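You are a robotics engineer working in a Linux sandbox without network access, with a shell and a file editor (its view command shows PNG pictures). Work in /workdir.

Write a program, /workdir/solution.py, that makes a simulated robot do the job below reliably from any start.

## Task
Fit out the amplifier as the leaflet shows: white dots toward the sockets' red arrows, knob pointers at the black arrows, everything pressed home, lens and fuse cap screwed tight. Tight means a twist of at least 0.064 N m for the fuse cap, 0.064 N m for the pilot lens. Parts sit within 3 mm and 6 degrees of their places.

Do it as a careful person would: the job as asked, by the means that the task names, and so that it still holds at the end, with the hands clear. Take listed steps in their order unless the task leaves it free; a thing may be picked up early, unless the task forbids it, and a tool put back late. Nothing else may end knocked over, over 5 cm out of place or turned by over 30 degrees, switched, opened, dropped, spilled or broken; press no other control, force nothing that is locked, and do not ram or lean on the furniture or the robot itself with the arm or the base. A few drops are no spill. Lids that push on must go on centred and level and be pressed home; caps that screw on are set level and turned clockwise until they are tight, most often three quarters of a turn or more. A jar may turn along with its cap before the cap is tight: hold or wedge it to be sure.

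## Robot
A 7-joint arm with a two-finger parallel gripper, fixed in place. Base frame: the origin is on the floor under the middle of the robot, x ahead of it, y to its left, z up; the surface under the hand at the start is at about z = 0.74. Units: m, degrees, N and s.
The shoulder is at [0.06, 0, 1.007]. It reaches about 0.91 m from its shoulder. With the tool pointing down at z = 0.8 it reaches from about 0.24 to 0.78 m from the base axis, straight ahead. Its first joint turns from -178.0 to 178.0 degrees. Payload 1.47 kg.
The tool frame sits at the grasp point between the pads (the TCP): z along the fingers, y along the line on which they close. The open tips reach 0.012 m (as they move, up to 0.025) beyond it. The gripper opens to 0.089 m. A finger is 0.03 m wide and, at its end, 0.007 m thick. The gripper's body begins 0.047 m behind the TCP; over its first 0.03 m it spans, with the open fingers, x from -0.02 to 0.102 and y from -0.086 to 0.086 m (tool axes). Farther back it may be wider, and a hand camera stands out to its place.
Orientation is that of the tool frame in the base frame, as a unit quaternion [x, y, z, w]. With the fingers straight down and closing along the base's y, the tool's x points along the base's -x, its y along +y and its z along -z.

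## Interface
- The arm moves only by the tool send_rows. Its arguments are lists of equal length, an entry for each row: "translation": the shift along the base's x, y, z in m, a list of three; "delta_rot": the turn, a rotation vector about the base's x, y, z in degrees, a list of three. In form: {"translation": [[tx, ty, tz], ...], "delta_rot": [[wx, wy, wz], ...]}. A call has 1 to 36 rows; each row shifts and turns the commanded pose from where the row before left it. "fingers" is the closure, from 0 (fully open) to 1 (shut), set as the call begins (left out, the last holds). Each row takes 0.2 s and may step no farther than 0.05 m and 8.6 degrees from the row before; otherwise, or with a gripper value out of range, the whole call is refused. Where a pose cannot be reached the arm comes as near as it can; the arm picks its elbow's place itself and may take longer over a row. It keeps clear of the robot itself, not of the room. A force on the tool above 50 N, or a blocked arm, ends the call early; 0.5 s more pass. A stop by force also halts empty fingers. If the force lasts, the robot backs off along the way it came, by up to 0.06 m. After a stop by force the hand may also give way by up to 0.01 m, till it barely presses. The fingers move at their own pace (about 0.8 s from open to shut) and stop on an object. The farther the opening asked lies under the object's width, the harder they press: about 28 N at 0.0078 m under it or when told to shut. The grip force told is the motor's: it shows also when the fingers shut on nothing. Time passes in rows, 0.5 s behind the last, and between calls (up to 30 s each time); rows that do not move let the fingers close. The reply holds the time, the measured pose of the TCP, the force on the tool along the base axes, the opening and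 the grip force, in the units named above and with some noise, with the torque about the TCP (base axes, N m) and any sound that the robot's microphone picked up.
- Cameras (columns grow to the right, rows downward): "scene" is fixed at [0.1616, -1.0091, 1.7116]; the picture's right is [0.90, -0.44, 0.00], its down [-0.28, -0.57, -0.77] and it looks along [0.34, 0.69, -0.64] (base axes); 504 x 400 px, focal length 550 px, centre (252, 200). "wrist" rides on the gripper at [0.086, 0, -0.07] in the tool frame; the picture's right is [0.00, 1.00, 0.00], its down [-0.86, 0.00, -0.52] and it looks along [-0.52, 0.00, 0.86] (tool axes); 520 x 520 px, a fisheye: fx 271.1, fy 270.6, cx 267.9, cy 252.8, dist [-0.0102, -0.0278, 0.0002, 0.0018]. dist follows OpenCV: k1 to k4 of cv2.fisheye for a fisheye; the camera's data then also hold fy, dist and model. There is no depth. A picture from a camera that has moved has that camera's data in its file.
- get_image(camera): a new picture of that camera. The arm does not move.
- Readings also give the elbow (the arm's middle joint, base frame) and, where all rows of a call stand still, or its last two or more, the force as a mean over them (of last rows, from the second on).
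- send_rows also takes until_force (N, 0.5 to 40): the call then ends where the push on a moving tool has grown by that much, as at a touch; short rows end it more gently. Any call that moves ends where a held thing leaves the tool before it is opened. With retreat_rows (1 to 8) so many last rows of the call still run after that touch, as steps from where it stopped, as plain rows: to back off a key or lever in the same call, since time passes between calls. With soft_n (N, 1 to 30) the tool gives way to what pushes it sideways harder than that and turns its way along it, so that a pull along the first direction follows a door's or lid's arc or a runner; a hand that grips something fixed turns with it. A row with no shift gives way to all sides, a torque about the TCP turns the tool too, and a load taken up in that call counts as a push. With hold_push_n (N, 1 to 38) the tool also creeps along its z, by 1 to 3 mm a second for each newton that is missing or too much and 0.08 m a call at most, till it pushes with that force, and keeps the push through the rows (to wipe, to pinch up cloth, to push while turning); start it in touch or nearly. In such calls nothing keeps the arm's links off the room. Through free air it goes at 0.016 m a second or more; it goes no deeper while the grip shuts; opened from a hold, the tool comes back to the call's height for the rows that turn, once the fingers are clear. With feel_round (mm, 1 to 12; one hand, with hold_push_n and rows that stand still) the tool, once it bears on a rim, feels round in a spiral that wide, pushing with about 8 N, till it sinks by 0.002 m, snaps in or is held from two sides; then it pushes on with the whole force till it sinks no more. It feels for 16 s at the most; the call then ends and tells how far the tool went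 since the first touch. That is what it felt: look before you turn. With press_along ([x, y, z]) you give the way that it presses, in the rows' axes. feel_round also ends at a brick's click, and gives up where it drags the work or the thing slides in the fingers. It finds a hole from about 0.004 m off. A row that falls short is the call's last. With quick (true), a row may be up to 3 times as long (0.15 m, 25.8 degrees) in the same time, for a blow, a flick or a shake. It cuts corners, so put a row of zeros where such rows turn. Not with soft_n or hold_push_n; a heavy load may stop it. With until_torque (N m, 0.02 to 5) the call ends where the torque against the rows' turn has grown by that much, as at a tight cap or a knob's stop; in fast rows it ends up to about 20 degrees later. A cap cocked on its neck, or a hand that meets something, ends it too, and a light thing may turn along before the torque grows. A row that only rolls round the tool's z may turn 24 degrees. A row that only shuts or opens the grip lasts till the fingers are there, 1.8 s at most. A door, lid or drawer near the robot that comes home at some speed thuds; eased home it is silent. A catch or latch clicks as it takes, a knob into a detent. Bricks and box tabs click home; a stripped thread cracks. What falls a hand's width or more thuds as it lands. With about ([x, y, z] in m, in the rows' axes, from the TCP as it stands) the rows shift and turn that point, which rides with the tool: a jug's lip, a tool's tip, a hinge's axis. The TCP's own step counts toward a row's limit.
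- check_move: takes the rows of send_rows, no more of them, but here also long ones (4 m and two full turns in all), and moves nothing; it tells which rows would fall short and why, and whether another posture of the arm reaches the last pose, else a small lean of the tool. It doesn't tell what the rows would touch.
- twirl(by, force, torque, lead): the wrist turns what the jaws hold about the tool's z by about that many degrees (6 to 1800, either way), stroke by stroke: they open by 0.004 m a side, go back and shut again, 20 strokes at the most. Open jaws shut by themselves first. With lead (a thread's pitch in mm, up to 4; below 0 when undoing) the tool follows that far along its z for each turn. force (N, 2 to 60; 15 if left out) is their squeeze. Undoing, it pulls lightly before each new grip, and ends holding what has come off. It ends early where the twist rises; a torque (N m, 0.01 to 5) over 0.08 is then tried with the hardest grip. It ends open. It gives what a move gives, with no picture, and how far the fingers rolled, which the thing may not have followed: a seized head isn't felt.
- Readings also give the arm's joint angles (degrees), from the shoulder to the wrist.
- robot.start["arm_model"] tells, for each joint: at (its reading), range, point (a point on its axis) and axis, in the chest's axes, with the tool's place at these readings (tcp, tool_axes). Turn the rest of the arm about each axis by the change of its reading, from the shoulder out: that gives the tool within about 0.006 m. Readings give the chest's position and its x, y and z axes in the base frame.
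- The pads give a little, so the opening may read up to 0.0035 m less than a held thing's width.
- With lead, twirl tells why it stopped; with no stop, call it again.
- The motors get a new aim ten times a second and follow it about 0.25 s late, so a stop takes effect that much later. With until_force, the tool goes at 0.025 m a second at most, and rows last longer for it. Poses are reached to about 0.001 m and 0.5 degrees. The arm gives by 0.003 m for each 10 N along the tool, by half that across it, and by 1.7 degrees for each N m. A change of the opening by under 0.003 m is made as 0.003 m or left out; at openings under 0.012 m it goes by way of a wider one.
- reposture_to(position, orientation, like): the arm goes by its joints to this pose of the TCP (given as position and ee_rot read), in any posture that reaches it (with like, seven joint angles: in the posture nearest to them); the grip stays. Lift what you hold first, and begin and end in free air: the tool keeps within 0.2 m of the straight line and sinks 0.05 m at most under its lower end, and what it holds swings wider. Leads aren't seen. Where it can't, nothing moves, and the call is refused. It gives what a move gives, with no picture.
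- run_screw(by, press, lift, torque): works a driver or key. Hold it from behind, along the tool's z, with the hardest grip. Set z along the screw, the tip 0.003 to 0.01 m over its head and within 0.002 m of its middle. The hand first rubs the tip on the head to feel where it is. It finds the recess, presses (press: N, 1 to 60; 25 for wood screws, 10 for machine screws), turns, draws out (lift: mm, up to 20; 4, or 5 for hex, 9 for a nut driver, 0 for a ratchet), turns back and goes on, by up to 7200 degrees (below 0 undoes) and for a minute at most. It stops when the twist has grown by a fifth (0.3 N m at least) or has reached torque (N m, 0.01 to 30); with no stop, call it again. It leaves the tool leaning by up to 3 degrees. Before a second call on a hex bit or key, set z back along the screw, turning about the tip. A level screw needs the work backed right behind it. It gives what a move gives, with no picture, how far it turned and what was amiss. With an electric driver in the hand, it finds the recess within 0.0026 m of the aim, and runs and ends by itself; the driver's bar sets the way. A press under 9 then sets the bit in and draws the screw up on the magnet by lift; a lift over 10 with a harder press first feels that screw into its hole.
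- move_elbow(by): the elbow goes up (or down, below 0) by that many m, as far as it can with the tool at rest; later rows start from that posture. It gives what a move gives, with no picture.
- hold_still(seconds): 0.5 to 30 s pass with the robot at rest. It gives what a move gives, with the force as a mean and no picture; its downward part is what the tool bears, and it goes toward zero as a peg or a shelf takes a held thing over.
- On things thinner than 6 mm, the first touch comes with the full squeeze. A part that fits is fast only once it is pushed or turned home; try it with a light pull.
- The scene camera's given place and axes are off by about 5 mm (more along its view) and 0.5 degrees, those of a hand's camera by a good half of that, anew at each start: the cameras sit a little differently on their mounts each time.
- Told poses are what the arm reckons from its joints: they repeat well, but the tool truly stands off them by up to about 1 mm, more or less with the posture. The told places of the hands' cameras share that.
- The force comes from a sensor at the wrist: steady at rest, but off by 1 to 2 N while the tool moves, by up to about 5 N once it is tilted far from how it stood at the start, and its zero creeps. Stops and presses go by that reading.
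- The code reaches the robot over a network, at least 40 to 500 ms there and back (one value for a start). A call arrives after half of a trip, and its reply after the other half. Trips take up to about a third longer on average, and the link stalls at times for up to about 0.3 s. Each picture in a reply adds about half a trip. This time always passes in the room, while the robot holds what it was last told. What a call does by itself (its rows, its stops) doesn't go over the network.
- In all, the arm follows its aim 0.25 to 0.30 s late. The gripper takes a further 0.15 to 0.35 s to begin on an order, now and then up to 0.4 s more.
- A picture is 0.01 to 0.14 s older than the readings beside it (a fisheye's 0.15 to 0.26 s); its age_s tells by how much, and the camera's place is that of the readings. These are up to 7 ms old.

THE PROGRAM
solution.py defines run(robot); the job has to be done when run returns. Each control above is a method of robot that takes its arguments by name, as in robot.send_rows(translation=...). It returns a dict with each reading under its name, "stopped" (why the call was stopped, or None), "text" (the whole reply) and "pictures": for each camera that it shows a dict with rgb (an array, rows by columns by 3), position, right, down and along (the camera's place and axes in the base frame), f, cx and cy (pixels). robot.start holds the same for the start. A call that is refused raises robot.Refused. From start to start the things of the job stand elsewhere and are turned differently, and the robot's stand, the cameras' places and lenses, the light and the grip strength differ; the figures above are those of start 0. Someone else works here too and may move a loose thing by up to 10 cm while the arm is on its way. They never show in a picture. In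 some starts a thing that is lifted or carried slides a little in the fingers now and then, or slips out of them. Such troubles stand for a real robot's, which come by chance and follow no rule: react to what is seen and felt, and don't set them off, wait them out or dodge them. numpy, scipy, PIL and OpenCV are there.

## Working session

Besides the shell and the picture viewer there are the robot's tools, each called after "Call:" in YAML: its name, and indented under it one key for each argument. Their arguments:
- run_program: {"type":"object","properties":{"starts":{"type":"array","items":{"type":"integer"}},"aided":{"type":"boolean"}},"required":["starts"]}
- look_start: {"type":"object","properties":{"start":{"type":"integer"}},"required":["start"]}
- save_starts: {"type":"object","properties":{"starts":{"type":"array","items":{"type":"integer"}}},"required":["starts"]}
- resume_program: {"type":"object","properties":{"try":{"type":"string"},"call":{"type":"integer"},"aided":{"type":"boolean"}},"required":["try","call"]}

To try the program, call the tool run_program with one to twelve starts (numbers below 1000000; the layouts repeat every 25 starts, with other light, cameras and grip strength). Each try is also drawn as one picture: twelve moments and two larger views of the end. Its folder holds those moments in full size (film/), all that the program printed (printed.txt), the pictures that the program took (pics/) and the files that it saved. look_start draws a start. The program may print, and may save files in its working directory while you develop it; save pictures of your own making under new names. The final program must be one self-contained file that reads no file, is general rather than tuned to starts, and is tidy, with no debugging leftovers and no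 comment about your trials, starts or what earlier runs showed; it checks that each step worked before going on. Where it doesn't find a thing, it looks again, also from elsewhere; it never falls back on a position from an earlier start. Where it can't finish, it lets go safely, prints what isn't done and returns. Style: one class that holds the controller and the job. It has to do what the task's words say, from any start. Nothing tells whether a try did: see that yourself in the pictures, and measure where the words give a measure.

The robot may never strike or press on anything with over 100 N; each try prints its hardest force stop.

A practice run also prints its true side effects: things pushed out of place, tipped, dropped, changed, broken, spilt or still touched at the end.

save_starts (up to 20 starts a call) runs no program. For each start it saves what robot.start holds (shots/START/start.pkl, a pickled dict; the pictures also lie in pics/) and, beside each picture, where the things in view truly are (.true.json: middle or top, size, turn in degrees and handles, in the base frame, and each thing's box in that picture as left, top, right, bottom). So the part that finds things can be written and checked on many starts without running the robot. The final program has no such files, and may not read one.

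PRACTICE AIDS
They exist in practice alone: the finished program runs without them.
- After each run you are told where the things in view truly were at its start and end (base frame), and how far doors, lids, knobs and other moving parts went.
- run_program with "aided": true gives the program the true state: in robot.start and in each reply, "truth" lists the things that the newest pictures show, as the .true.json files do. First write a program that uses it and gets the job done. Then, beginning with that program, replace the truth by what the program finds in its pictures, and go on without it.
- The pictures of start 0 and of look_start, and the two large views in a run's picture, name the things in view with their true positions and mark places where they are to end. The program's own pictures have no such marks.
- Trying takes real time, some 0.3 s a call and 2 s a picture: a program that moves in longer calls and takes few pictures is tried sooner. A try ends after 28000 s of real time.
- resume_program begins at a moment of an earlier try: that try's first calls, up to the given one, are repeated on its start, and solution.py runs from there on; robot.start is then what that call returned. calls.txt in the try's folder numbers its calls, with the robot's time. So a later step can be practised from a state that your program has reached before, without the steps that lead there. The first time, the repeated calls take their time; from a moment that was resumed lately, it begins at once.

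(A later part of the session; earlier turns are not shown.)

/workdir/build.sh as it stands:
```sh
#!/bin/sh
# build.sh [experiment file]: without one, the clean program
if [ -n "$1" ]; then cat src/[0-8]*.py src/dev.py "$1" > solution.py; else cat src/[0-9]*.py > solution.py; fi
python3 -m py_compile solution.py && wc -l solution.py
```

```bash
cd /workdir && sh build.sh && rm -rf src_c13 && cp -r src src_c13 && cp solution.py clean_c13.py
```

```text
2158 solution.py
```

Call:
run_program:
  starts: [50,51,52,53,54,55,56,57,58,59,60,61]
  aided: false

```text
start 50: the program ran to its end; ended at 2287 s after 1398 calls; force stops 0; side effects: none; picture: runs/039_start50/film.png
truly, at the start (base frame, m): plug-in capacitor middle [0.704, 0.145, 0.765], turned 27.0 degrees; rectifier valve middle [0.696, 0.062, 0.766], turned 23.0 degrees; preamp valve middle [0.756, 0.225, 0.762], turned -95.0 degrees; preamp valve middle [0.658, 0.264, 0.763], turned -31.0 degrees; power valve middle [0.706, -0.017, 0.763], turned 64.0 degrees; power valve middle [0.555, -0.245, 0.794], turned -80.0 degrees; valve shield middle [0.524, 0.308, 0.768], turned 122.0 degrees; valve shield middle [0.674, 0.337, 0.766], turned 123.0 degrees; valve guard middle [0.686, -0.322, 0.77], turned -60.0 degrees; fuse cap middle [0.526, -0.304, 0.76], turned 91.0 degrees; pilot lens middle [0.515, -0.381, 0.753], turned -43.0 degrees; pointer knob middle [0.55, 0.19, 0.756], turned -65.0 degrees; pointer knob middle [0.492, 0.19, 0.756], turned -130.0 degrees; pointer knob middle [0.492, 0.245, 0.756], turned -80.0 degrees; amplifier chassis middle [0.565, -0.02, 0.809], turned -90.0 degrees; brown kit board middle [0.605, -0.02, 0.757], turned -90.0 degrees
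truly, at the end (base frame, m): plug-in capacitor middle [0.627, 0.011, 0.845], turned -93.0 degrees; rectifier valve middle [0.628, -0.053, 0.855], turned -89.0 degrees; preamp valve middle [0.557, 0.041, 0.84], turned -90.0 degrees; preamp valve middle [0.557, 0.104, 0.84], turned -90.0 degrees; power valve middle [0.558, -0.067, 0.85], turned -89.0 degrees; valve shield middle [0.557, 0.104, 0.843], turned -68.0 degrees; valve shield middle [0.557, 0.041, 0.843], turned 98.0 degrees; valve guard middle [0.558, -0.094, 0.855], turned 90.0 degrees; fuse cap middle [0.502, -0.139, 0.83], turned 43.0 degrees; pilot lens middle [0.502, -0.076, 0.817], turned -179.0 degrees; pointer knob middle [0.501, -0.011, 0.816], turned -91.0 degrees; pointer knob middle [0.501, 0.044, 0.816], turned -88.0 degrees; pointer knob middle [0.501, 0.099, 0.816], turned -91.0 degrees; amplifier chassis middle [0.566, -0.021, 0.809], turned -90.0 degrees; brown kit board middle [0.605, -0.021, 0.757], turned -90.0 degrees; band t-shirt middle [0.876, 0.1, 0.775], its own corners (two of the hem, then the upper outer ends) [[0.795, 0.104, 0.742], [0.871, 0.123, 0.741], [0.892, 0.001, 0.741], [0.815, 0.173, 0.743]], the middle of its top edge [0.968, 0.047, 0.742], 17% lying open
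the amplifier is fitted out

start 51: the program ran to its end; ended at 2699 s after 1413 calls; force stops 0; side effects: none; picture: runs/039_start51/film.png
truly, at the start (base frame, m): plug-in capacitor middle [0.795, -0.005, 0.756], turned -56.0 degrees; rectifier valve middle [0.726, -0.204, 0.766], turned -10.0 degrees; preamp valve middle [0.723, -0.08, 0.763], turned 104.0 degrees; preamp valve middle [0.521, 0.037, 0.763], turned -176.0 degrees; power valve middle [0.733, -0.394, 0.763], turned -145.0 degrees; power valve middle [0.369, -0.544, 0.755], turned -131.0 degrees; valve shield middle [0.52, 0.142, 0.766], turned 97.0 degrees; valve shield middle [0.651, 0.142, 0.766], turned 85.0 degrees; valve guard middle [0.64, -0.525, 0.798], turned 0.0 degrees; fuse cap middle [0.525, -0.465, 0.76], turned -145.0 degrees; pilot lens middle [0.518, -0.556, 0.757], turned -38.0 degrees; pointer knob middle [0.55, -0.01, 0.756], turned -65.0 degrees; pointer knob middle [0.445, 0.002, 0.753], turned 156.0 degrees; pointer knob middle [0.458, 0.099, 0.756], turned -119.0 degrees
truly, at the end (base frame, m): plug-in capacitor middle [0.626, -0.187, 0.845], turned -90.0 degrees; rectifier valve middle [0.626, -0.251, 0.855], turned -89.0 degrees; preamp valve middle [0.556, -0.094, 0.84], turned -90.0 degrees; preamp valve middle [0.556, -0.157, 0.84], turned -91.0 degrees; power valve middle [0.556, -0.265, 0.85], turned -91.0 degrees; power valve middle [0.556, -0.319, 0.85], turned -91.0 degrees; valve shield middle [0.556, -0.094, 0.843], turned -127.0 degrees; valve shield middle [0.556, -0.157, 0.843], turned -23.0 degrees; valve guard middle [0.556, -0.292, 0.855], turned 90.0 degrees; fuse cap middle [0.5, -0.337, 0.83], turned -127.0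 degrees; pilot lens middle [0.5, -0.274, 0.817], turned 7.0 degrees; pointer knob middle [0.5, -0.099, 0.816], turned -88.0 degrees; pointer knob middle [0.5, -0.209, 0.816], turned -91.0 degrees; pointer knob middle [0.5, -0.154, 0.816], turned -89.0 degrees; amplifier chassis middle [0.564, -0.219, 0.809], turned -90.0 degrees; brown kit board middle [0.604, -0.219, 0.757], turned -90.0 degrees
the amplifier is fitted out

start 52: the program ran to its end; ended at 3037 s after 1542 calls; force stops 0; side effects: none; picture: runs/039_start52/film.png
truly, at the start (base frame, m): plug-in capacitor middle [0.65, 0.244, 0.765], turned -116.0 degrees; rectifier valve middle [0.772, -0.187, 0.766], turned -59.0 degrees; preamp valve middle [0.691, 0.175, 0.763], turned -76.0 degrees; preamp valve middle [0.649, 0.317, 0.763], turned 74.0 degrees; power valve middle [0.754, -0.126, 0.763], turned 148.0 degrees; power valve middle [0.592, -0.272, 0.763], turned 63.0 degrees; valve shield middle [0.565, 0.288, 0.768], turned -112.0 degrees; valve shield middle [0.77, 0.264, 0.768], turned -121.0 degrees; valve guard middle [0.69, -0.325, 0.798], turned 0.0 degrees; fuse cap middle [0.567, -0.33, 0.76], turned -5.0 degrees; pilot lens middle [0.576, -0.403, 0.75], turned 165.0 degrees; pointer knob middle [0.589, 0.218, 0.756], turned -74.0 degrees; pointer knob middle [0.532, 0.226, 0.756], turned -144.0 degrees; pointer knob middle [0.497, 0.28, 0.753], turned 21.0 degrees
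truly, at the end (base frame, m): plug-in capacitor middle [0.677, 0.012, 0.845], turned -91.0 degrees; rectifier valve middle [0.677, -0.052, 0.855], turned -90.0 degrees; preamp valve middle [0.607, 0.105, 0.84], turned -92.0 degrees; preamp valve middle [0.607, 0.042, 0.84], turned -91.0 degrees; power valve middle [0.607, -0.066, 0.85], turned -90.0 degrees; power valve middle [0.607, -0.12, 0.85], turned -90.0 degrees; valve shield middle [0.607, 0.105, 0.843], turned -36.0 degrees; valve shield middle [0.607, 0.042, 0.843], turned -51.0 degrees; valve guard middle [0.607, -0.093, 0.855], turned 90.0 degrees; fuse cap middle [0.551, -0.138, 0.83], turned -64.0 degrees; pilot lens middle [0.551, -0.075, 0.817], turned -90.0 degrees; pointer knob middle [0.551, 0.1, 0.816], turned -90.0 degrees; pointer knob middle [0.551, 0.045, 0.816], turned -90.0 degrees; pointer knob middle [0.551, -0.01, 0.816], turned -91.0 degrees; amplifier chassis middle [0.615, -0.02, 0.809], turned -90.0 degrees; brown kit board middle [0.655, -0.02, 0.757], turned -90.0 degrees
the power valve didn't go into its place; trying again
the power valve didn't go into its place; trying again
the amplifier is fitted out

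start 53: the program ran to its end; ended at 2548 s after 1497 calls; force stops 0; side effects: none; picture: runs/039_start53/film.png
truly, at the start (base frame, m): plug-in capacitor middle [0.77, -0.022, 0.765], turned 23.0 degrees; rectifier valve middle [0.786, -0.284, 0.766], turned 136.0 degrees; preamp valve middle [0.695, 0.028, 0.763], turned 80.0 degrees; preamp valve middle [0.703, 0.143, 0.763], turned 170.0 degrees; power valve middle [0.767, -0.107, 0.763], turned -96.0 degrees; power valve middle [0.536, -0.347, 0.763], turned 84.0 degrees; valve shield middle [0.5, 0.308, 0.76], turned 106.0 degrees; valve shield middle [0.798, 0.145, 0.767], turned 118.0 degrees; valve guard middle [0.69, -0.475, 0.798], turned 0.0 degrees; fuse cap middle [0.554, -0.424, 0.76], turned 20.0 degrees; pilot lens middle [0.504, -0.523, 0.754], turned 133.0 degrees; pointer knob middle [0.612, 0.019, 0.756], turned 65.0 degrees; pointer knob middle [0.527, 0.021, 0.756], turned 43.0 degrees; pointer knob middle [0.577, 0.08, 0.756], turned 61.0 degrees; amplifier chassis middle [0.615, -0.17, 0.809], turned -90.0 degrees
truly, at the end (base frame, m): plug-in capacitor middle [0.677, -0.138, 0.845], turned -92.0 degrees; rectifier valve middle [0.677, -0.202, 0.855], turned -89.0 degrees; preamp valve middle [0.607, -0.045, 0.84], turned -90.0 degrees; preamp valve middle [0.607, -0.108, 0.84], turned -89.0 degrees; power valve middle [0.607, -0.216, 0.85], turned -91.0 degrees; power valve middle [0.607, -0.27, 0.85], turned -92.0 degrees; valve shield middle [0.607, -0.045, 0.843], turned -26.0 degrees; valve shield middle [0.607, -0.108, 0.843], turned 28.0 degrees; valve guard middle [0.607, -0.243, 0.855], turned 90.0 degrees; fuse cap middle [0.551, -0.288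, 0.83], turned 53.0 degrees; pilot lens middle [0.551, -0.225, 0.817], turned -151.0 degrees; pointer knob middle [0.551, -0.105, 0.816], turned -86.0 degrees; pointer knob middle [0.551, -0.16, 0.816], turned -90.0 degrees; pointer knob middle [0.551, -0.05, 0.816], turned -90.0 degrees; amplifier chassis middle [0.615, -0.17, 0.809], turned -90.0 degrees; brown kit board middle [0.655, -0.17, 0.757], turned -90.0 degrees
the amplifier is fitted out

start 54: the program ran to its end; ended at 2688 s after 1354 calls; force stops 0; side effects: none; picture: runs/039_start54/film.png
truly, at the start (base frame, m): plug-in capacitor middle [0.811, 0.116, 0.757], turned 66.0 degrees; rectifier valve middle [0.727, -0.27, 0.766], turned -46.0 degrees; preamp valve middle [0.707, -0.049, 0.763], turned -7.0 degrees; preamp valve middle [0.47, 0.116, 0.763], turned -152.0 degrees; power valve middle [0.58, -0.495, 0.763], turned -67.0 degrees; power valve middle [0.444, -0.475, 0.761], turned -108.0 degrees; valve shield middle [0.563, 0.101, 0.768], turned -126.0 degrees; valve shield middle [0.697, 0.119, 0.767], turned 154.0 degrees; valve guard middle [0.64, -0.525, 0.798], turned 0.0 degrees; fuse cap middle [0.49, -0.48, 0.76], turned -90.0 degrees; pilot lens middle [0.492, -0.622, 0.75], turned 174.0 degrees; pointer knob middle [0.538, 0.032, 0.756], turned 62.0 degrees; pointer knob middle [0.476, -0.019, 0.756], turned 16.0 degrees; pointer knob middle [0.469, 0.047, 0.756], turned 10.0 degrees; amplifier chassis middle [0.565, -0.22, 0.809], turned -90.0 degrees; brown kit board middle [0.605, -0.22, 0.757], turned -90.0 degrees
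truly, at the end (base frame, m): plug-in capacitor middle [0.627, -0.188, 0.845], turned -91.0 degrees; rectifier valve middle [0.626, -0.252, 0.855], turned -88.0 degrees; preamp valve middle [0.557, -0.095, 0.84], turned -92.0 degrees; preamp valve middle [0.557, -0.158, 0.84], turned -90.0 degrees; power valve middle [0.556, -0.266, 0.85], turned -92.0 degrees; power valve middle [0.556, -0.32, 0.85], turned -91.0 degrees; valve shield middle [0.557, -0.158, 0.843], turned -83.0 degrees; valve shield middle [0.557, -0.095, 0.843], turned 113.0 degrees; valve guard middle [0.556, -0.293, 0.855], turned -90.0 degrees; fuse cap middle [0.5, -0.338, 0.83], turned -48.0 degrees; pilot lens middle [0.5, -0.275, 0.817], turned -127.0 degrees; pointer knob middle [0.501, -0.155, 0.816], turned -88.0 degrees; pointer knob middle [0.501, -0.1, 0.816], turned -90.0 degrees; pointer knob middle [0.5, -0.21, 0.816], turned -89.0 degrees; amplifier chassis middle [0.564, -0.22, 0.809], turned -90.0 degrees; brown kit board middle [0.605, -0.22, 0.757], turned -90.0 degrees
the amplifier is fitted out

start 55: the program ran to its end; ended at 2697 s after 1395 calls; force stops 0; side effects: none; picture: runs/039_start55/film.png
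truly, at the start (base frame, m): plug-in capacitor middle [0.585, 0.258, 0.765], turned -179.0 degrees; rectifier valve middle [0.706, -0.214, 0.766], turned 163.0 degrees; preamp valve middle [0.65, 0.241, 0.763], turned 65.0 degrees; preamp valve middle [0.687, 0.274, 0.763], turned 165.0 degrees; power valve middle [0.689, -0.149, 0.763], turned -174.0 degrees; power valve middle [0.529, -0.228, 0.763], turned 126.0 degrees; valve shield middle [0.699, 0.326, 0.767], turned -115.0 degrees; valve shield middle [0.42, 0.485, 0.76], turned 105.0 degrees; valve guard middle [0.61, -0.33, 0.77], turned 7.0 degrees; fuse cap middle [0.464, -0.283, 0.76], turned -176.0 degrees; pilot lens middle [0.403, -0.273, 0.75], turned 35.0 degrees; pointer knob middle [0.537, 0.184, 0.756], turned -93.0 degrees; pointer knob middle [0.441, 0.109, 0.749], turned 178.0 degrees; pointer knob middle [0.492, 0.245, 0.756], turned -80.0 degrees
truly, at the end (base frame, m): plug-in capacitor middle [0.627, 0.012, 0.845], turned -89.0 degrees; rectifier valve middle [0.627, -0.052, 0.855], turned -88.0 degrees; preamp valve middle [0.557, 0.105, 0.84], turned -91.0 degrees; preamp valve middle [0.557, 0.042, 0.84], turned -91.0 degrees; power valve middle [0.557, -0.066, 0.85], turned -90.0 degrees; power valve middle [0.557, -0.12, 0.85], turned -90.0 degrees; valve shield middle [0.557, 0.105, 0.843], turned -141.0 degrees; valve shield middle [0.557, 0.042, 0.843], turned -67.0 degrees; valve guard middle [0.557, -0.093, 0.855], turned -90.0 degrees; fuse cap middle [0.501, -0.138, 0.83], turned 142.0 degrees; pilot lens middle [0.501, -0.075, 0.817], turned -56.0 degrees; pointer knob middle [0.501, 0.045, 0.816], turned -90.0 degrees; pointer knob middle [0.501, -0.01, 0.816],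 turned -90.0 degrees; pointer knob middle [0.501, 0.1, 0.816], turned -91.0 degrees; amplifier chassis middle [0.565, -0.02, 0.809], turned -90.0 degrees; brown kit board middle [0.605, -0.02, 0.757], turned -90.0 degrees
the amplifier is fitted out

start 56: the program ran to its end; ended at 2542 s after 1462 calls; force stops 1, the hardest at 50 N; side effects: none; picture: runs/039_start56/film.png
truly, at the start (base frame, m): cartridge fuse middle [0.49, -0.23, 0.764], turned -90.0 degrees; plug-in capacitor middle [0.743, 0.197, 0.764], turned -144.0 degrees; rectifier valve middle [0.715, -0.019, 0.766], turned -144.0 degrees; preamp valve middle [0.729, 0.141, 0.763], turned 5.0 degrees; preamp valve middle [0.712, 0.36, 0.755], turned 116.0 degrees; power valve middle [0.642, -0.213, 0.763], turned -94.0 degrees; power valve middle [0.455, -0.283, 0.762], turned 114.0 degrees; valve shield middle [0.549, 0.258, 0.768], turned -135.0 degrees; valve shield middle [0.735, 0.265, 0.767], turned -109.0 degrees; valve guard middle [0.64, -0.325, 0.798], turned 0.0 degrees; fuse cap middle [0.51, -0.28, 0.76], turned -54.0 degrees; pilot lens middle [0.462, -0.351, 0.757], turned -150.0 degrees; pointer knob middle [0.55, 0.19, 0.756], turned -65.0 degrees; pointer knob middle [0.492, 0.19, 0.756], turned -130.0 degrees; pointer knob middle [0.458, 0.29, 0.756], turned 74.0 degrees; amplifier chassis middle [0.565, -0.02, 0.809], turned -90.0 degrees
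truly, at the end (base frame, m): plug-in capacitor middle [0.627, 0.013, 0.845], turned -93.0 degrees; rectifier valve middle [0.627, -0.051, 0.855], turned -90.0 degrees; preamp valve middle [0.557, 0.043, 0.84], turned -92.0 degrees; preamp valve middle [0.557, 0.106, 0.84], turned -89.0 degrees; power valve middle [0.556, -0.119, 0.85], turned -89.0 degrees; valve shield middle [0.557, 0.106, 0.843], turned -96.0 degrees; valve shield middle [0.557, 0.043, 0.843], turned -86.0 degrees; valve guard middle [0.556, -0.092, 0.855], turned 90.0 degrees; fuse cap middle [0.5, -0.137, 0.83], turned -124.0 degrees; pilot lens middle [0.501, -0.074, 0.817], turned 140.0 degrees; pointer knob middle [0.501, 0.046, 0.816], turned -93.0 degrees; pointer knob middle [0.501, 0.101, 0.816], turned -91.0 degrees; pointer knob middle [0.501, -0.009, 0.816], turned -91.0 degrees; amplifier chassis middle [0.565, -0.019, 0.809], turned -90.0 degrees; brown kit board middle [0.605, -0.02, 0.757], turned -90.0 degrees; band t-shirt middle [0.876, 0.1, 0.775], its own corners (two of the hem, then the upper outer ends) [[0.795, 0.104, 0.742], [0.871, 0.123, 0.741], [0.892, 0.001, 0.741], [0.815, 0.173, 0.743]], the middle of its top edge [0.968, 0.047, 0.742], 17% lying open
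the fingers met something on their way to the power valve; trying again
the knob slipped out of the fingers; trying again
the amplifier is fitted out

start 57: the program ran to its end; ended at 2888 s after 1616 calls; force stops 0; side effects: none; picture: runs/039_start57/film.png
truly, at the start (base frame, m): plug-in capacitor middle [0.736, 0.191, 0.765], turned 19.0 degrees; rectifier valve middle [0.72, -0.165, 0.766], turned 76.0 degrees; preamp valve middle [0.625, 0.255, 0.784], turned -70.0 degrees; preamp valve middle [0.394, 0.368, 0.755], turned -177.0 degrees; power valve middle [0.737, 0.001, 0.763], turned -101.0 degrees; power valve middle [0.457, -0.323, 0.762], turned -147.0 degrees; valve shield middle [0.495, 0.353, 0.767], turned 148.0 degrees; valve shield middle [0.718, 0.315, 0.768], turned -117.0 degrees; valve guard middle [0.64, -0.275, 0.798], turned 0.0 degrees; fuse cap middle [0.457, -0.265, 0.76], turned -66.0 degrees; pilot lens middle [0.522, -0.296, 0.757], turned 169.0 degrees; pointer knob middle [0.55, 0.24, 0.756], turned -65.0 degrees; pointer knob middle [0.441, 0.183, 0.749], turned 36.0 degrees; pointer knob middle [0.442, 0.296, 0.749], turned -60.0 degrees; amplifier chassis middle [0.565, 0.03, 0.809], turned -90.0 degrees; brown kit board middle [0.605, 0.03, 0.757], turned -90.0 degrees
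truly, at the end (base frame, m): plug-in capacitor middle [0.627, 0.061, 0.845], turned -91.0 degrees; rectifier valve middle [0.627, -0.003, 0.855], turned -92.0 degrees; preamp valve middle [0.557, 0.154, 0.84], turned -90.0 degrees; preamp valve middle [0.557, 0.091, 0.84], turned -90.0 degrees; power valve middle [0.557, -0.017, 0.85], turned -90.0 degrees; power valve middle [0.557, -0.071, 0.85], turned -88.0 degrees; valve shield middle [0.557, 0.154, 0.843], turned -161.0 degrees; valve shield middle [0.557, 0.091, 0.843], turned 38.0 degrees; valve guard middle [0.557, -0.044, 0.855], turned 90.0 degrees; fuse cap middle [0.501, -0.089, 0.83], turned 128.0 degrees; pilot lens middle [0.501, -0.026, 0.817], turned -14.0 degrees; pointer knob middle [0.501, 0.094, 0.816], turned -88.0 degrees; pointer knob middle [0.501, 0.039, 0.816], turned -92.0 degrees; pointer knob middle [0.501, 0.149, 0.816], turned -90.0 degrees; amplifier chassis middle [0.565, 0.029, 0.809], turned -90.0 degrees; brown kit board middle [0.605, 0.029, 0.757], turned -90.0 degrees
a move was stopped: the held thing left the tool; the commanded pose is now the measured one; trying again
a move was stopped: the held thing left the tool; the commanded pose is now the measured one; trying again
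something popped loose, and the shield would cover it; trying again
something popped loose; a covered preamp valve can't be checked again
the amplifier is fitted out

start 58: the program ran to its end; ended at 2689 s after 1366 calls; force stops 0; side effects: none; picture: runs/039_start58/film.png
truly, at the start (base frame, m): plug-in capacitor middle [0.74, 0.231, 0.765], turned 6.0 degrees; rectifier valve middle [0.711, -0.149, 0.766], turned 7.0 degrees; preamp valve middle [0.725, 0.165, 0.763], turned -128.0 degrees; preamp valve middle [0.601, 0.309, 0.763], turned 102.0 degrees; power valve middle [0.655, -0.243, 0.763], turned 166.0 degrees; power valve middle [0.442, -0.315, 0.761], turned -155.0 degrees; valve shield middle [0.531, 0.31, 0.768], turned 77.0 degrees; valve shield middle [0.717, 0.348, 0.759], turned 90.0 degrees; valve guard middle [0.64, -0.325, 0.798], turned 0.0 degrees; fuse cap middle [0.515, -0.334, 0.76], turned 147.0 degrees; pilot lens middle [0.513, -0.383, 0.75], turned -31.0 degrees; pointer knob middle [0.55, 0.19, 0.756], turned -65.0 degrees; pointer knob middle [0.496, 0.207, 0.756], turned -6.0 degrees; pointer knob middle [0.471, 0.305, 0.756], turned -110.0 degrees
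truly, at the end (base frame, m): plug-in capacitor middle [0.626, 0.013, 0.845], turned -88.0 degrees; rectifier valve middle [0.626, -0.051, 0.855], turned -91.0 degrees; preamp valve middle [0.557, 0.106, 0.84], turned -90.0 degrees; preamp valve middle [0.556, 0.043, 0.84], turned -90.0 degrees; power valve middle [0.556, -0.065, 0.85], turned -91.0 degrees; power valve middle [0.556, -0.119, 0.85], turned -90.0 degrees; valve shield middle [0.556, 0.043, 0.843], turned -98.0 degrees; valve shield middle [0.557, 0.106, 0.843], turned -8.0 degrees; valve guard middle [0.556, -0.092, 0.855], turned 90.0 degrees; fuse cap middle [0.5, -0.137, 0.83], turned -28.0 degrees; pilot lens middle [0.5, -0.074, 0.817], turned -86.0 degrees; pointer knob middle [0.5, 0.046, 0.816], turned -91.0 degrees; pointer knob middle [0.501, 0.101, 0.816], turned -90.0 degrees; pointer knob middle [0.5, -0.009, 0.816], turned -91.0 degrees; amplifier chassis middle [0.564, -0.019, 0.809], turned -90.0 degrees; brown kit board middle [0.605, -0.02, 0.757], turned -90.0 degrees
the amplifier is fitted out

start 59: the program ran to its end; ended at 2369 s after 1309 calls; force stops 0; side effects: none; picture: runs/039_start59/film.png
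truly, at the start (base frame, m): plug-in capacitor middle [0.707, 0.238, 0.765], turned -88.0 degrees; rectifier valve middle [0.703, -0.193, 0.766], turned 123.0 degrees; preamp valve middle [0.623, 0.251, 0.763], turned 68.0 degrees; preamp valve middle [0.638, 0.32, 0.763], turned 28.0 degrees; power valve middle [0.736, 0.0, 0.763], turned 13.0 degrees; power valve middle [0.555, -0.245, 0.794], turned -80.0 degrees; valve shield middle [0.495, 0.291, 0.768], turned -88.0 degrees; valve shield middle [0.56, 0.272, 0.768], turned -21.0 degrees; valve guard middle [0.64, -0.325, 0.798], turned 0.0 degrees; fuse cap middle [0.482, -0.316, 0.76], turned -178.0 degrees; pilot lens middle [0.523, -0.4, 0.749], turned -132.0 degrees; pointer knob middle [0.55, 0.19, 0.756], turned -65.0 degrees; pointer knob middle [0.492, 0.19, 0.756], turned -130.0 degrees; pointer knob middle [0.492, 0.245, 0.756], turned -80.0 degrees; amplifier chassis middle [0.565, -0.02, 0.809], turned -90.0 degrees; brown kit board middle [0.605, -0.02, 0.757], turned -90.0 degrees
truly, at the end (base frame, m): plug-in capacitor middle [0.627, 0.012, 0.845], turned -91.0 degrees; rectifier valve middle [0.627, -0.052, 0.855], turned -90.0 degrees; preamp valve middle [0.557, 0.042, 0.84], turned -90.0 degrees; preamp valve middle [0.557, 0.105, 0.84], turned -89.0 degrees; power valve middle [0.557, -0.12, 0.85], turned -91.0 degrees; power valve middle [0.557, -0.066, 0.85], turned -91.0 degrees; valve shield middle [0.557, 0.042, 0.843], turned -97.0 degrees; valve shield middle [0.557, 0.105, 0.843], turned 63.0 degrees; valve guard middle [0.557, -0.093, 0.855], turned 90.0 degrees; fuse cap middle [0.501, -0.138, 0.83], turned 126.0 degrees; pilot lens middle [0.501, -0.075, 0.817], turned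 118.0 degrees; pointer knob middle [0.501, -0.01, 0.816], turned -91.0 degrees; pointer knob middle [0.501, 0.045, 0.816], turned -90.0 degrees; pointer knob middle [0.501, 0.1, 0.816], turned -87.0 degrees; amplifier chassis middle [0.565, -0.02, 0.809], turned -90.0 degrees; brown kit board middle [0.605, -0.02, 0.757], turned -90.0 degrees
the amplifier is fitted out

start 60: the program ran to its end; ended at 2250 s after 1339 calls; force stops 0; side effects: none; picture: runs/039_start60/film.png
truly, at the start (base frame, m): plug-in capacitor middle [0.714, 0.069, 0.765], turned 76.0 degrees; rectifier valve middle [0.731, -0.336, 0.766], turned -138.0 degrees; preamp valve middle [0.625, 0.105, 0.784], turned -70.0 degrees; preamp valve middle [0.625, 0.18, 0.784], turned -105.0 degrees; power valve middle [0.745, -0.225, 0.763], turned 44.0 degrees; power valve middle [0.333, -0.345, 0.755], turned 166.0 degrees; valve shield middle [0.563, 0.215, 0.767], turned 65.0 degrees; valve shield middle [0.75, 0.181, 0.767], turned -165.0 degrees; valve guard middle [0.64, -0.425, 0.798], turned 0.0 degrees; fuse cap middle [0.533, -0.405, 0.76], turned -119.0 degrees; pilot lens middle [0.513, -0.481, 0.753], turned -59.0 degrees; pointer knob middle [0.55, 0.09, 0.756], turned -65.0 degrees; pointer knob middle [0.469, 0.09, 0.756], turned 1.0 degrees; pointer knob middle [0.479, 0.193, 0.756], turned 114.0 degrees; amplifier chassis middle [0.565, -0.12, 0.809], turned -90.0 degrees; brown kit board middle [0.605, -0.12, 0.757], turned -90.0 degrees
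truly, at the end (base frame, m): plug-in capacitor middle [0.627, -0.087, 0.845], turned -92.0 degrees; rectifier valve middle [0.626, -0.151, 0.855], turned -88.0 degrees; preamp valve middle [0.557, 0.006, 0.84], turned -91.0 degrees; preamp valve middle [0.557, -0.057, 0.84], turned -89.0 degrees; power valve middle [0.556, -0.219, 0.85], turned -90.0 degrees; power valve middle [0.556, -0.165, 0.85], turned -91.0 degrees; valve shield middle [0.557, -0.057, 0.843], turned -113.0 degrees; valve shield middle [0.557, 0.006, 0.843], turned 103.0 degrees; valve guard middle [0.556, -0.192, 0.855], turned 90.0 degrees; fuse cap middle [0.5, -0.237, 0.83], turned -111.0 degrees; pilot lens middle [0.5, -0.174, 0.817], turned -62.0 degrees; pointer knob middle [0.501, -0.054, 0.816], turned -89.0 degrees; pointer knob middle [0.5, -0.109, 0.816], turned -90.0 degrees; pointer knob middle [0.501, 0.001, 0.816], turned -91.0 degrees; amplifier chassis middle [0.564, -0.119, 0.809], turned -90.0 degrees; brown kit board middle [0.605, -0.12, 0.757], turned -90.0 degrees
the rectifier slipped out of the fingers; trying again
a move was stopped: the held thing left the tool; the commanded pose is now the measured one; trying again
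a move was stopped: the held thing left the tool; the commanded pose is now the measured one; trying again
the amplifier is fitted out

start 61: the program ran to its end; ended at 2445 s after 1405 calls; force stops 0; side effects: none; picture: runs/039_start61/film.png
truly, at the start (base frame, m): plug-in capacitor middle [0.7, 0.205, 0.789], turned -102.0 degrees; rectifier valve middle [0.727, -0.099, 0.766], turned 147.0 degrees; preamp valve middle [0.707, 0.118, 0.763], turned -154.0 degrees; preamp valve middle [0.668, 0.264, 0.763], turned -79.0 degrees; power valve middle [0.634, -0.199, 0.763], turned 84.0 degrees; power valve middle [0.537, -0.212, 0.763], turned 109.0 degrees; valve shield middle [0.559, 0.247, 0.768], turned 152.0 degrees; valve shield middle [0.694, 0.328, 0.767], turned 76.0 degrees; valve guard middle [0.681, -0.268, 0.783], turned -115.0 degrees; fuse cap middle [0.49, -0.28, 0.76], turned -90.0 degrees; pilot lens middle [0.473, -0.368, 0.757], turned 2.0 degrees; pointer knob middle [0.55, 0.19, 0.756], turned -65.0 degrees; pointer knob middle [0.442, 0.114, 0.749], turned -4.0 degrees; pointer knob middle [0.507, 0.305, 0.756], turned 33.0 degrees
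truly, at the end (base frame, m): plug-in capacitor middle [0.627, 0.012, 0.845], turned -90.0 degrees; rectifier valve middle [0.627, -0.052, 0.855], turned -89.0 degrees; preamp valve middle [0.557, 0.043, 0.84], turned -90.0 degrees; preamp valve middle [0.557, 0.106, 0.84], turned -92.0 degrees; power valve middle [0.557, -0.065, 0.85], turned -91.0 degrees; power valve middle [0.557, -0.119, 0.85], turned -90.0 degrees; valve shield middle [0.557, 0.043, 0.843], turned 83.0 degrees; valve shield middle [0.557, 0.106, 0.843], turned -6.0 degrees; valve guard middle [0.557, -0.092, 0.855], turned -90.0 degrees; fuse cap middle [0.501, -0.137, 0.83], turned -114.0 degrees; pilot lens middle [0.501, -0.074, 0.817], turned -166.0 degrees; pointer knob middle [0.501, 0.046, 0.816], turned -89.0 degrees; pointer knob middle [0.501, -0.009, 0.816], turned -91.0 degrees; pointer knob middle [0.501, 0.101, 0.816], turned -89.0 degrees; amplifier chassis middle [0.565, -0.019, 0.809], turned -90.0 degrees; brown kit board middle [0.605, -0.02, 0.757], turned -90.0 degrees
a move was stopped: the held thing left the tool; the commanded pose is now the measured one; trying again
the amplifier is fitted out
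```

```bash
cd /workdir && cmp solution.py clean_c13.py; ls runs/039_start56 runs/039_start56/film; ls runs/039_start56/pics | tail -4; grep -vE "s (send_rows|hold_still|get_image|reposture_to)$" runs/039_start56/calls.txt | head
```

```text
runs/039_start56:
calls.txt
film
film.png
pics
printed.txt
solution.py

runs/039_start56/film:
00_0s.png
01_52s.png
02_125s.png
03_256s.png
04_400s.png
05_611s.png
06_839s.png
07_1034s.png
08_1277s.png
09_1745s.png
10_2154s.png
11_2542s.png
987_wrist.json
987_wrist.png
993_wrist.json
993_wrist.png
```

View /workdir/runs/039_start56/film.png

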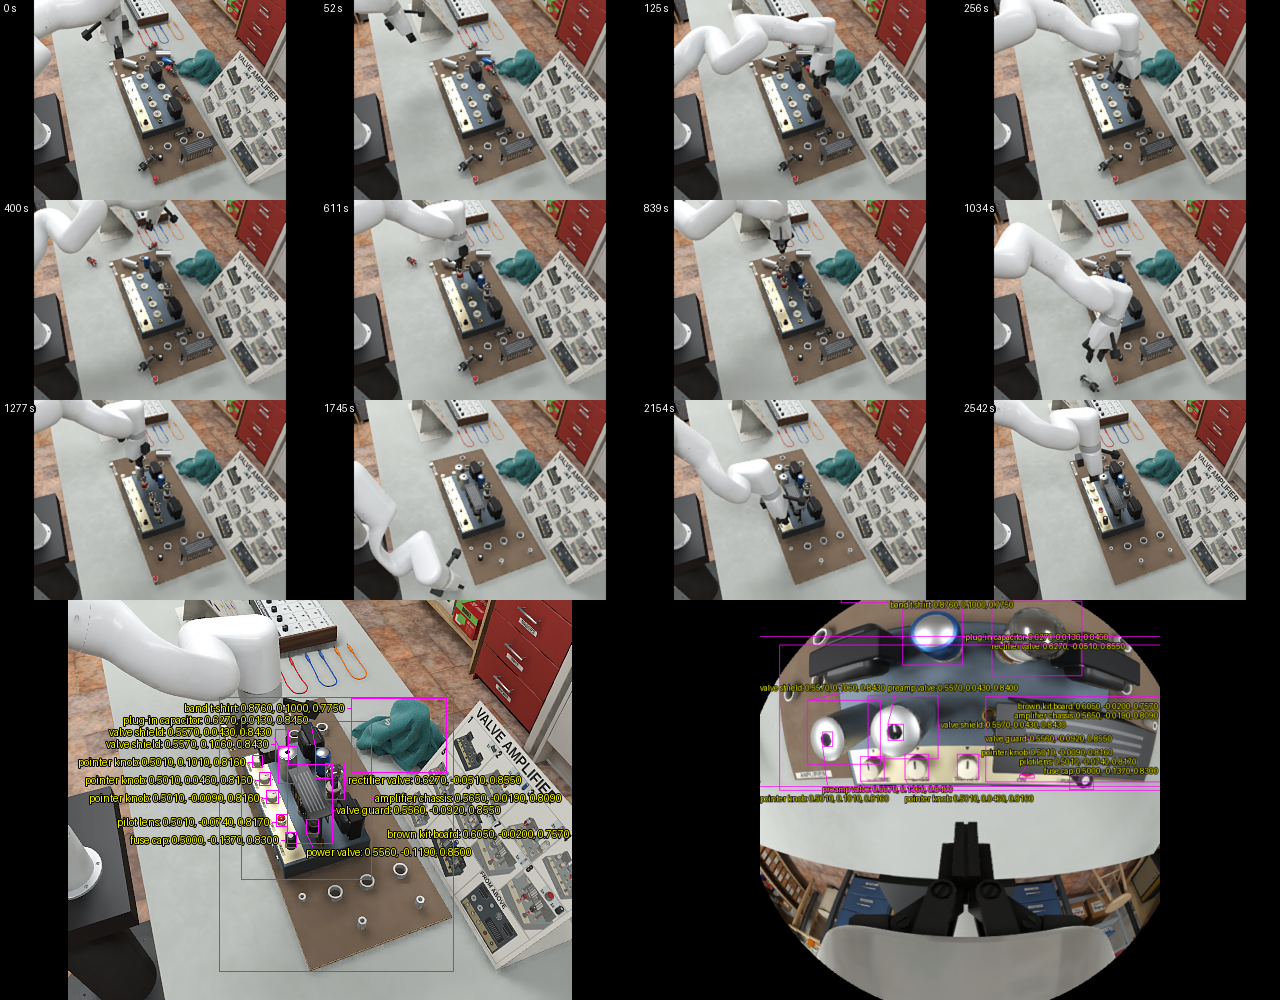

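View /workdir/runs/039_start50/film.png

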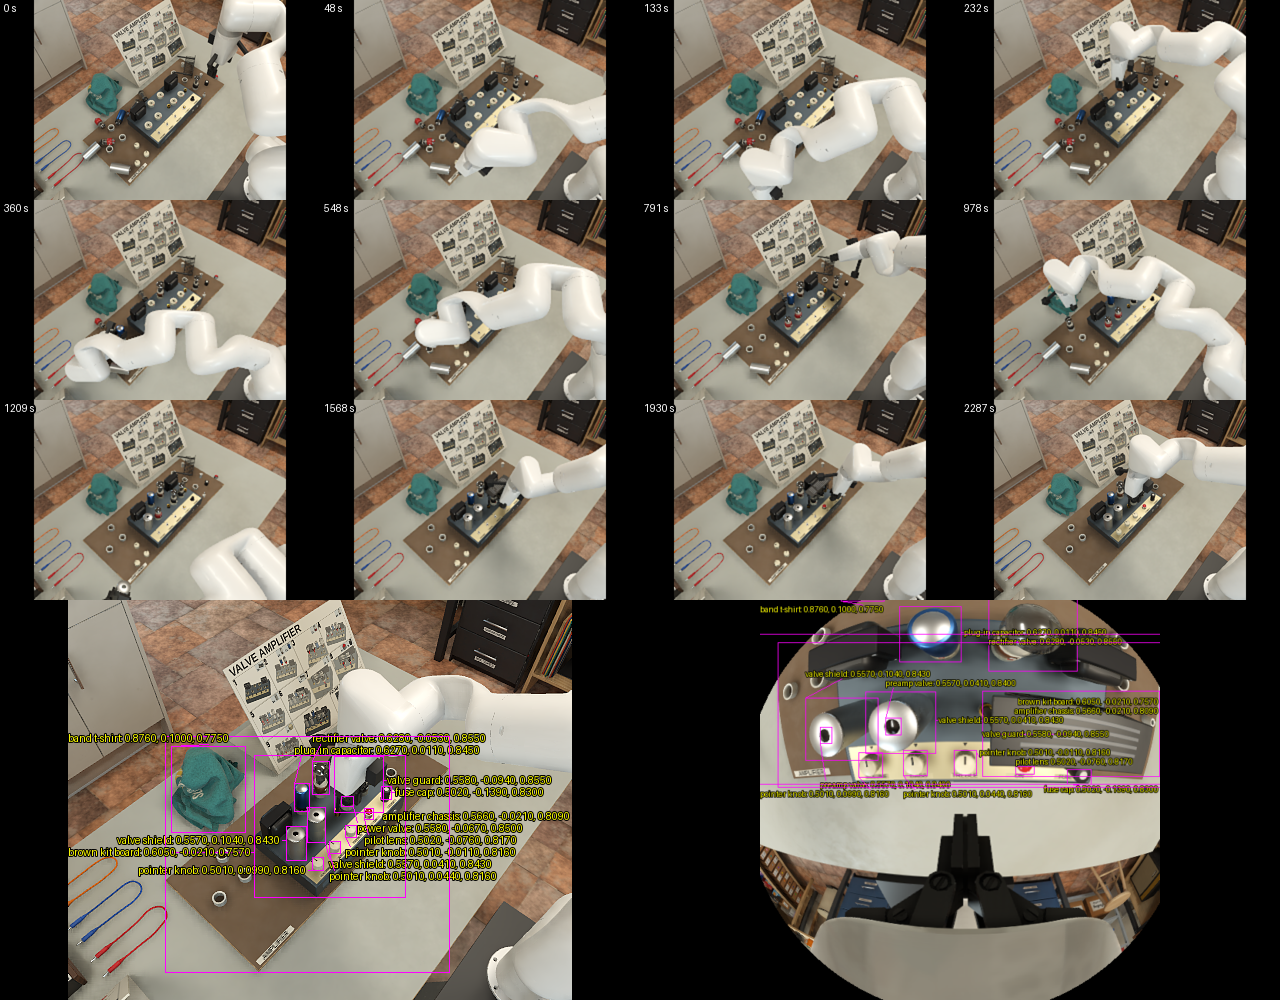

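```bash
cd /workdir && cmp solution.py clean_c13.py && echo same && wc -l solution.py && python lint.py | grep -v "unused local" | head
```

```text
same
2158 solution.py
unused globals ['run']
unused methods ['__init__', 'work'] attrs []
long lines []
```

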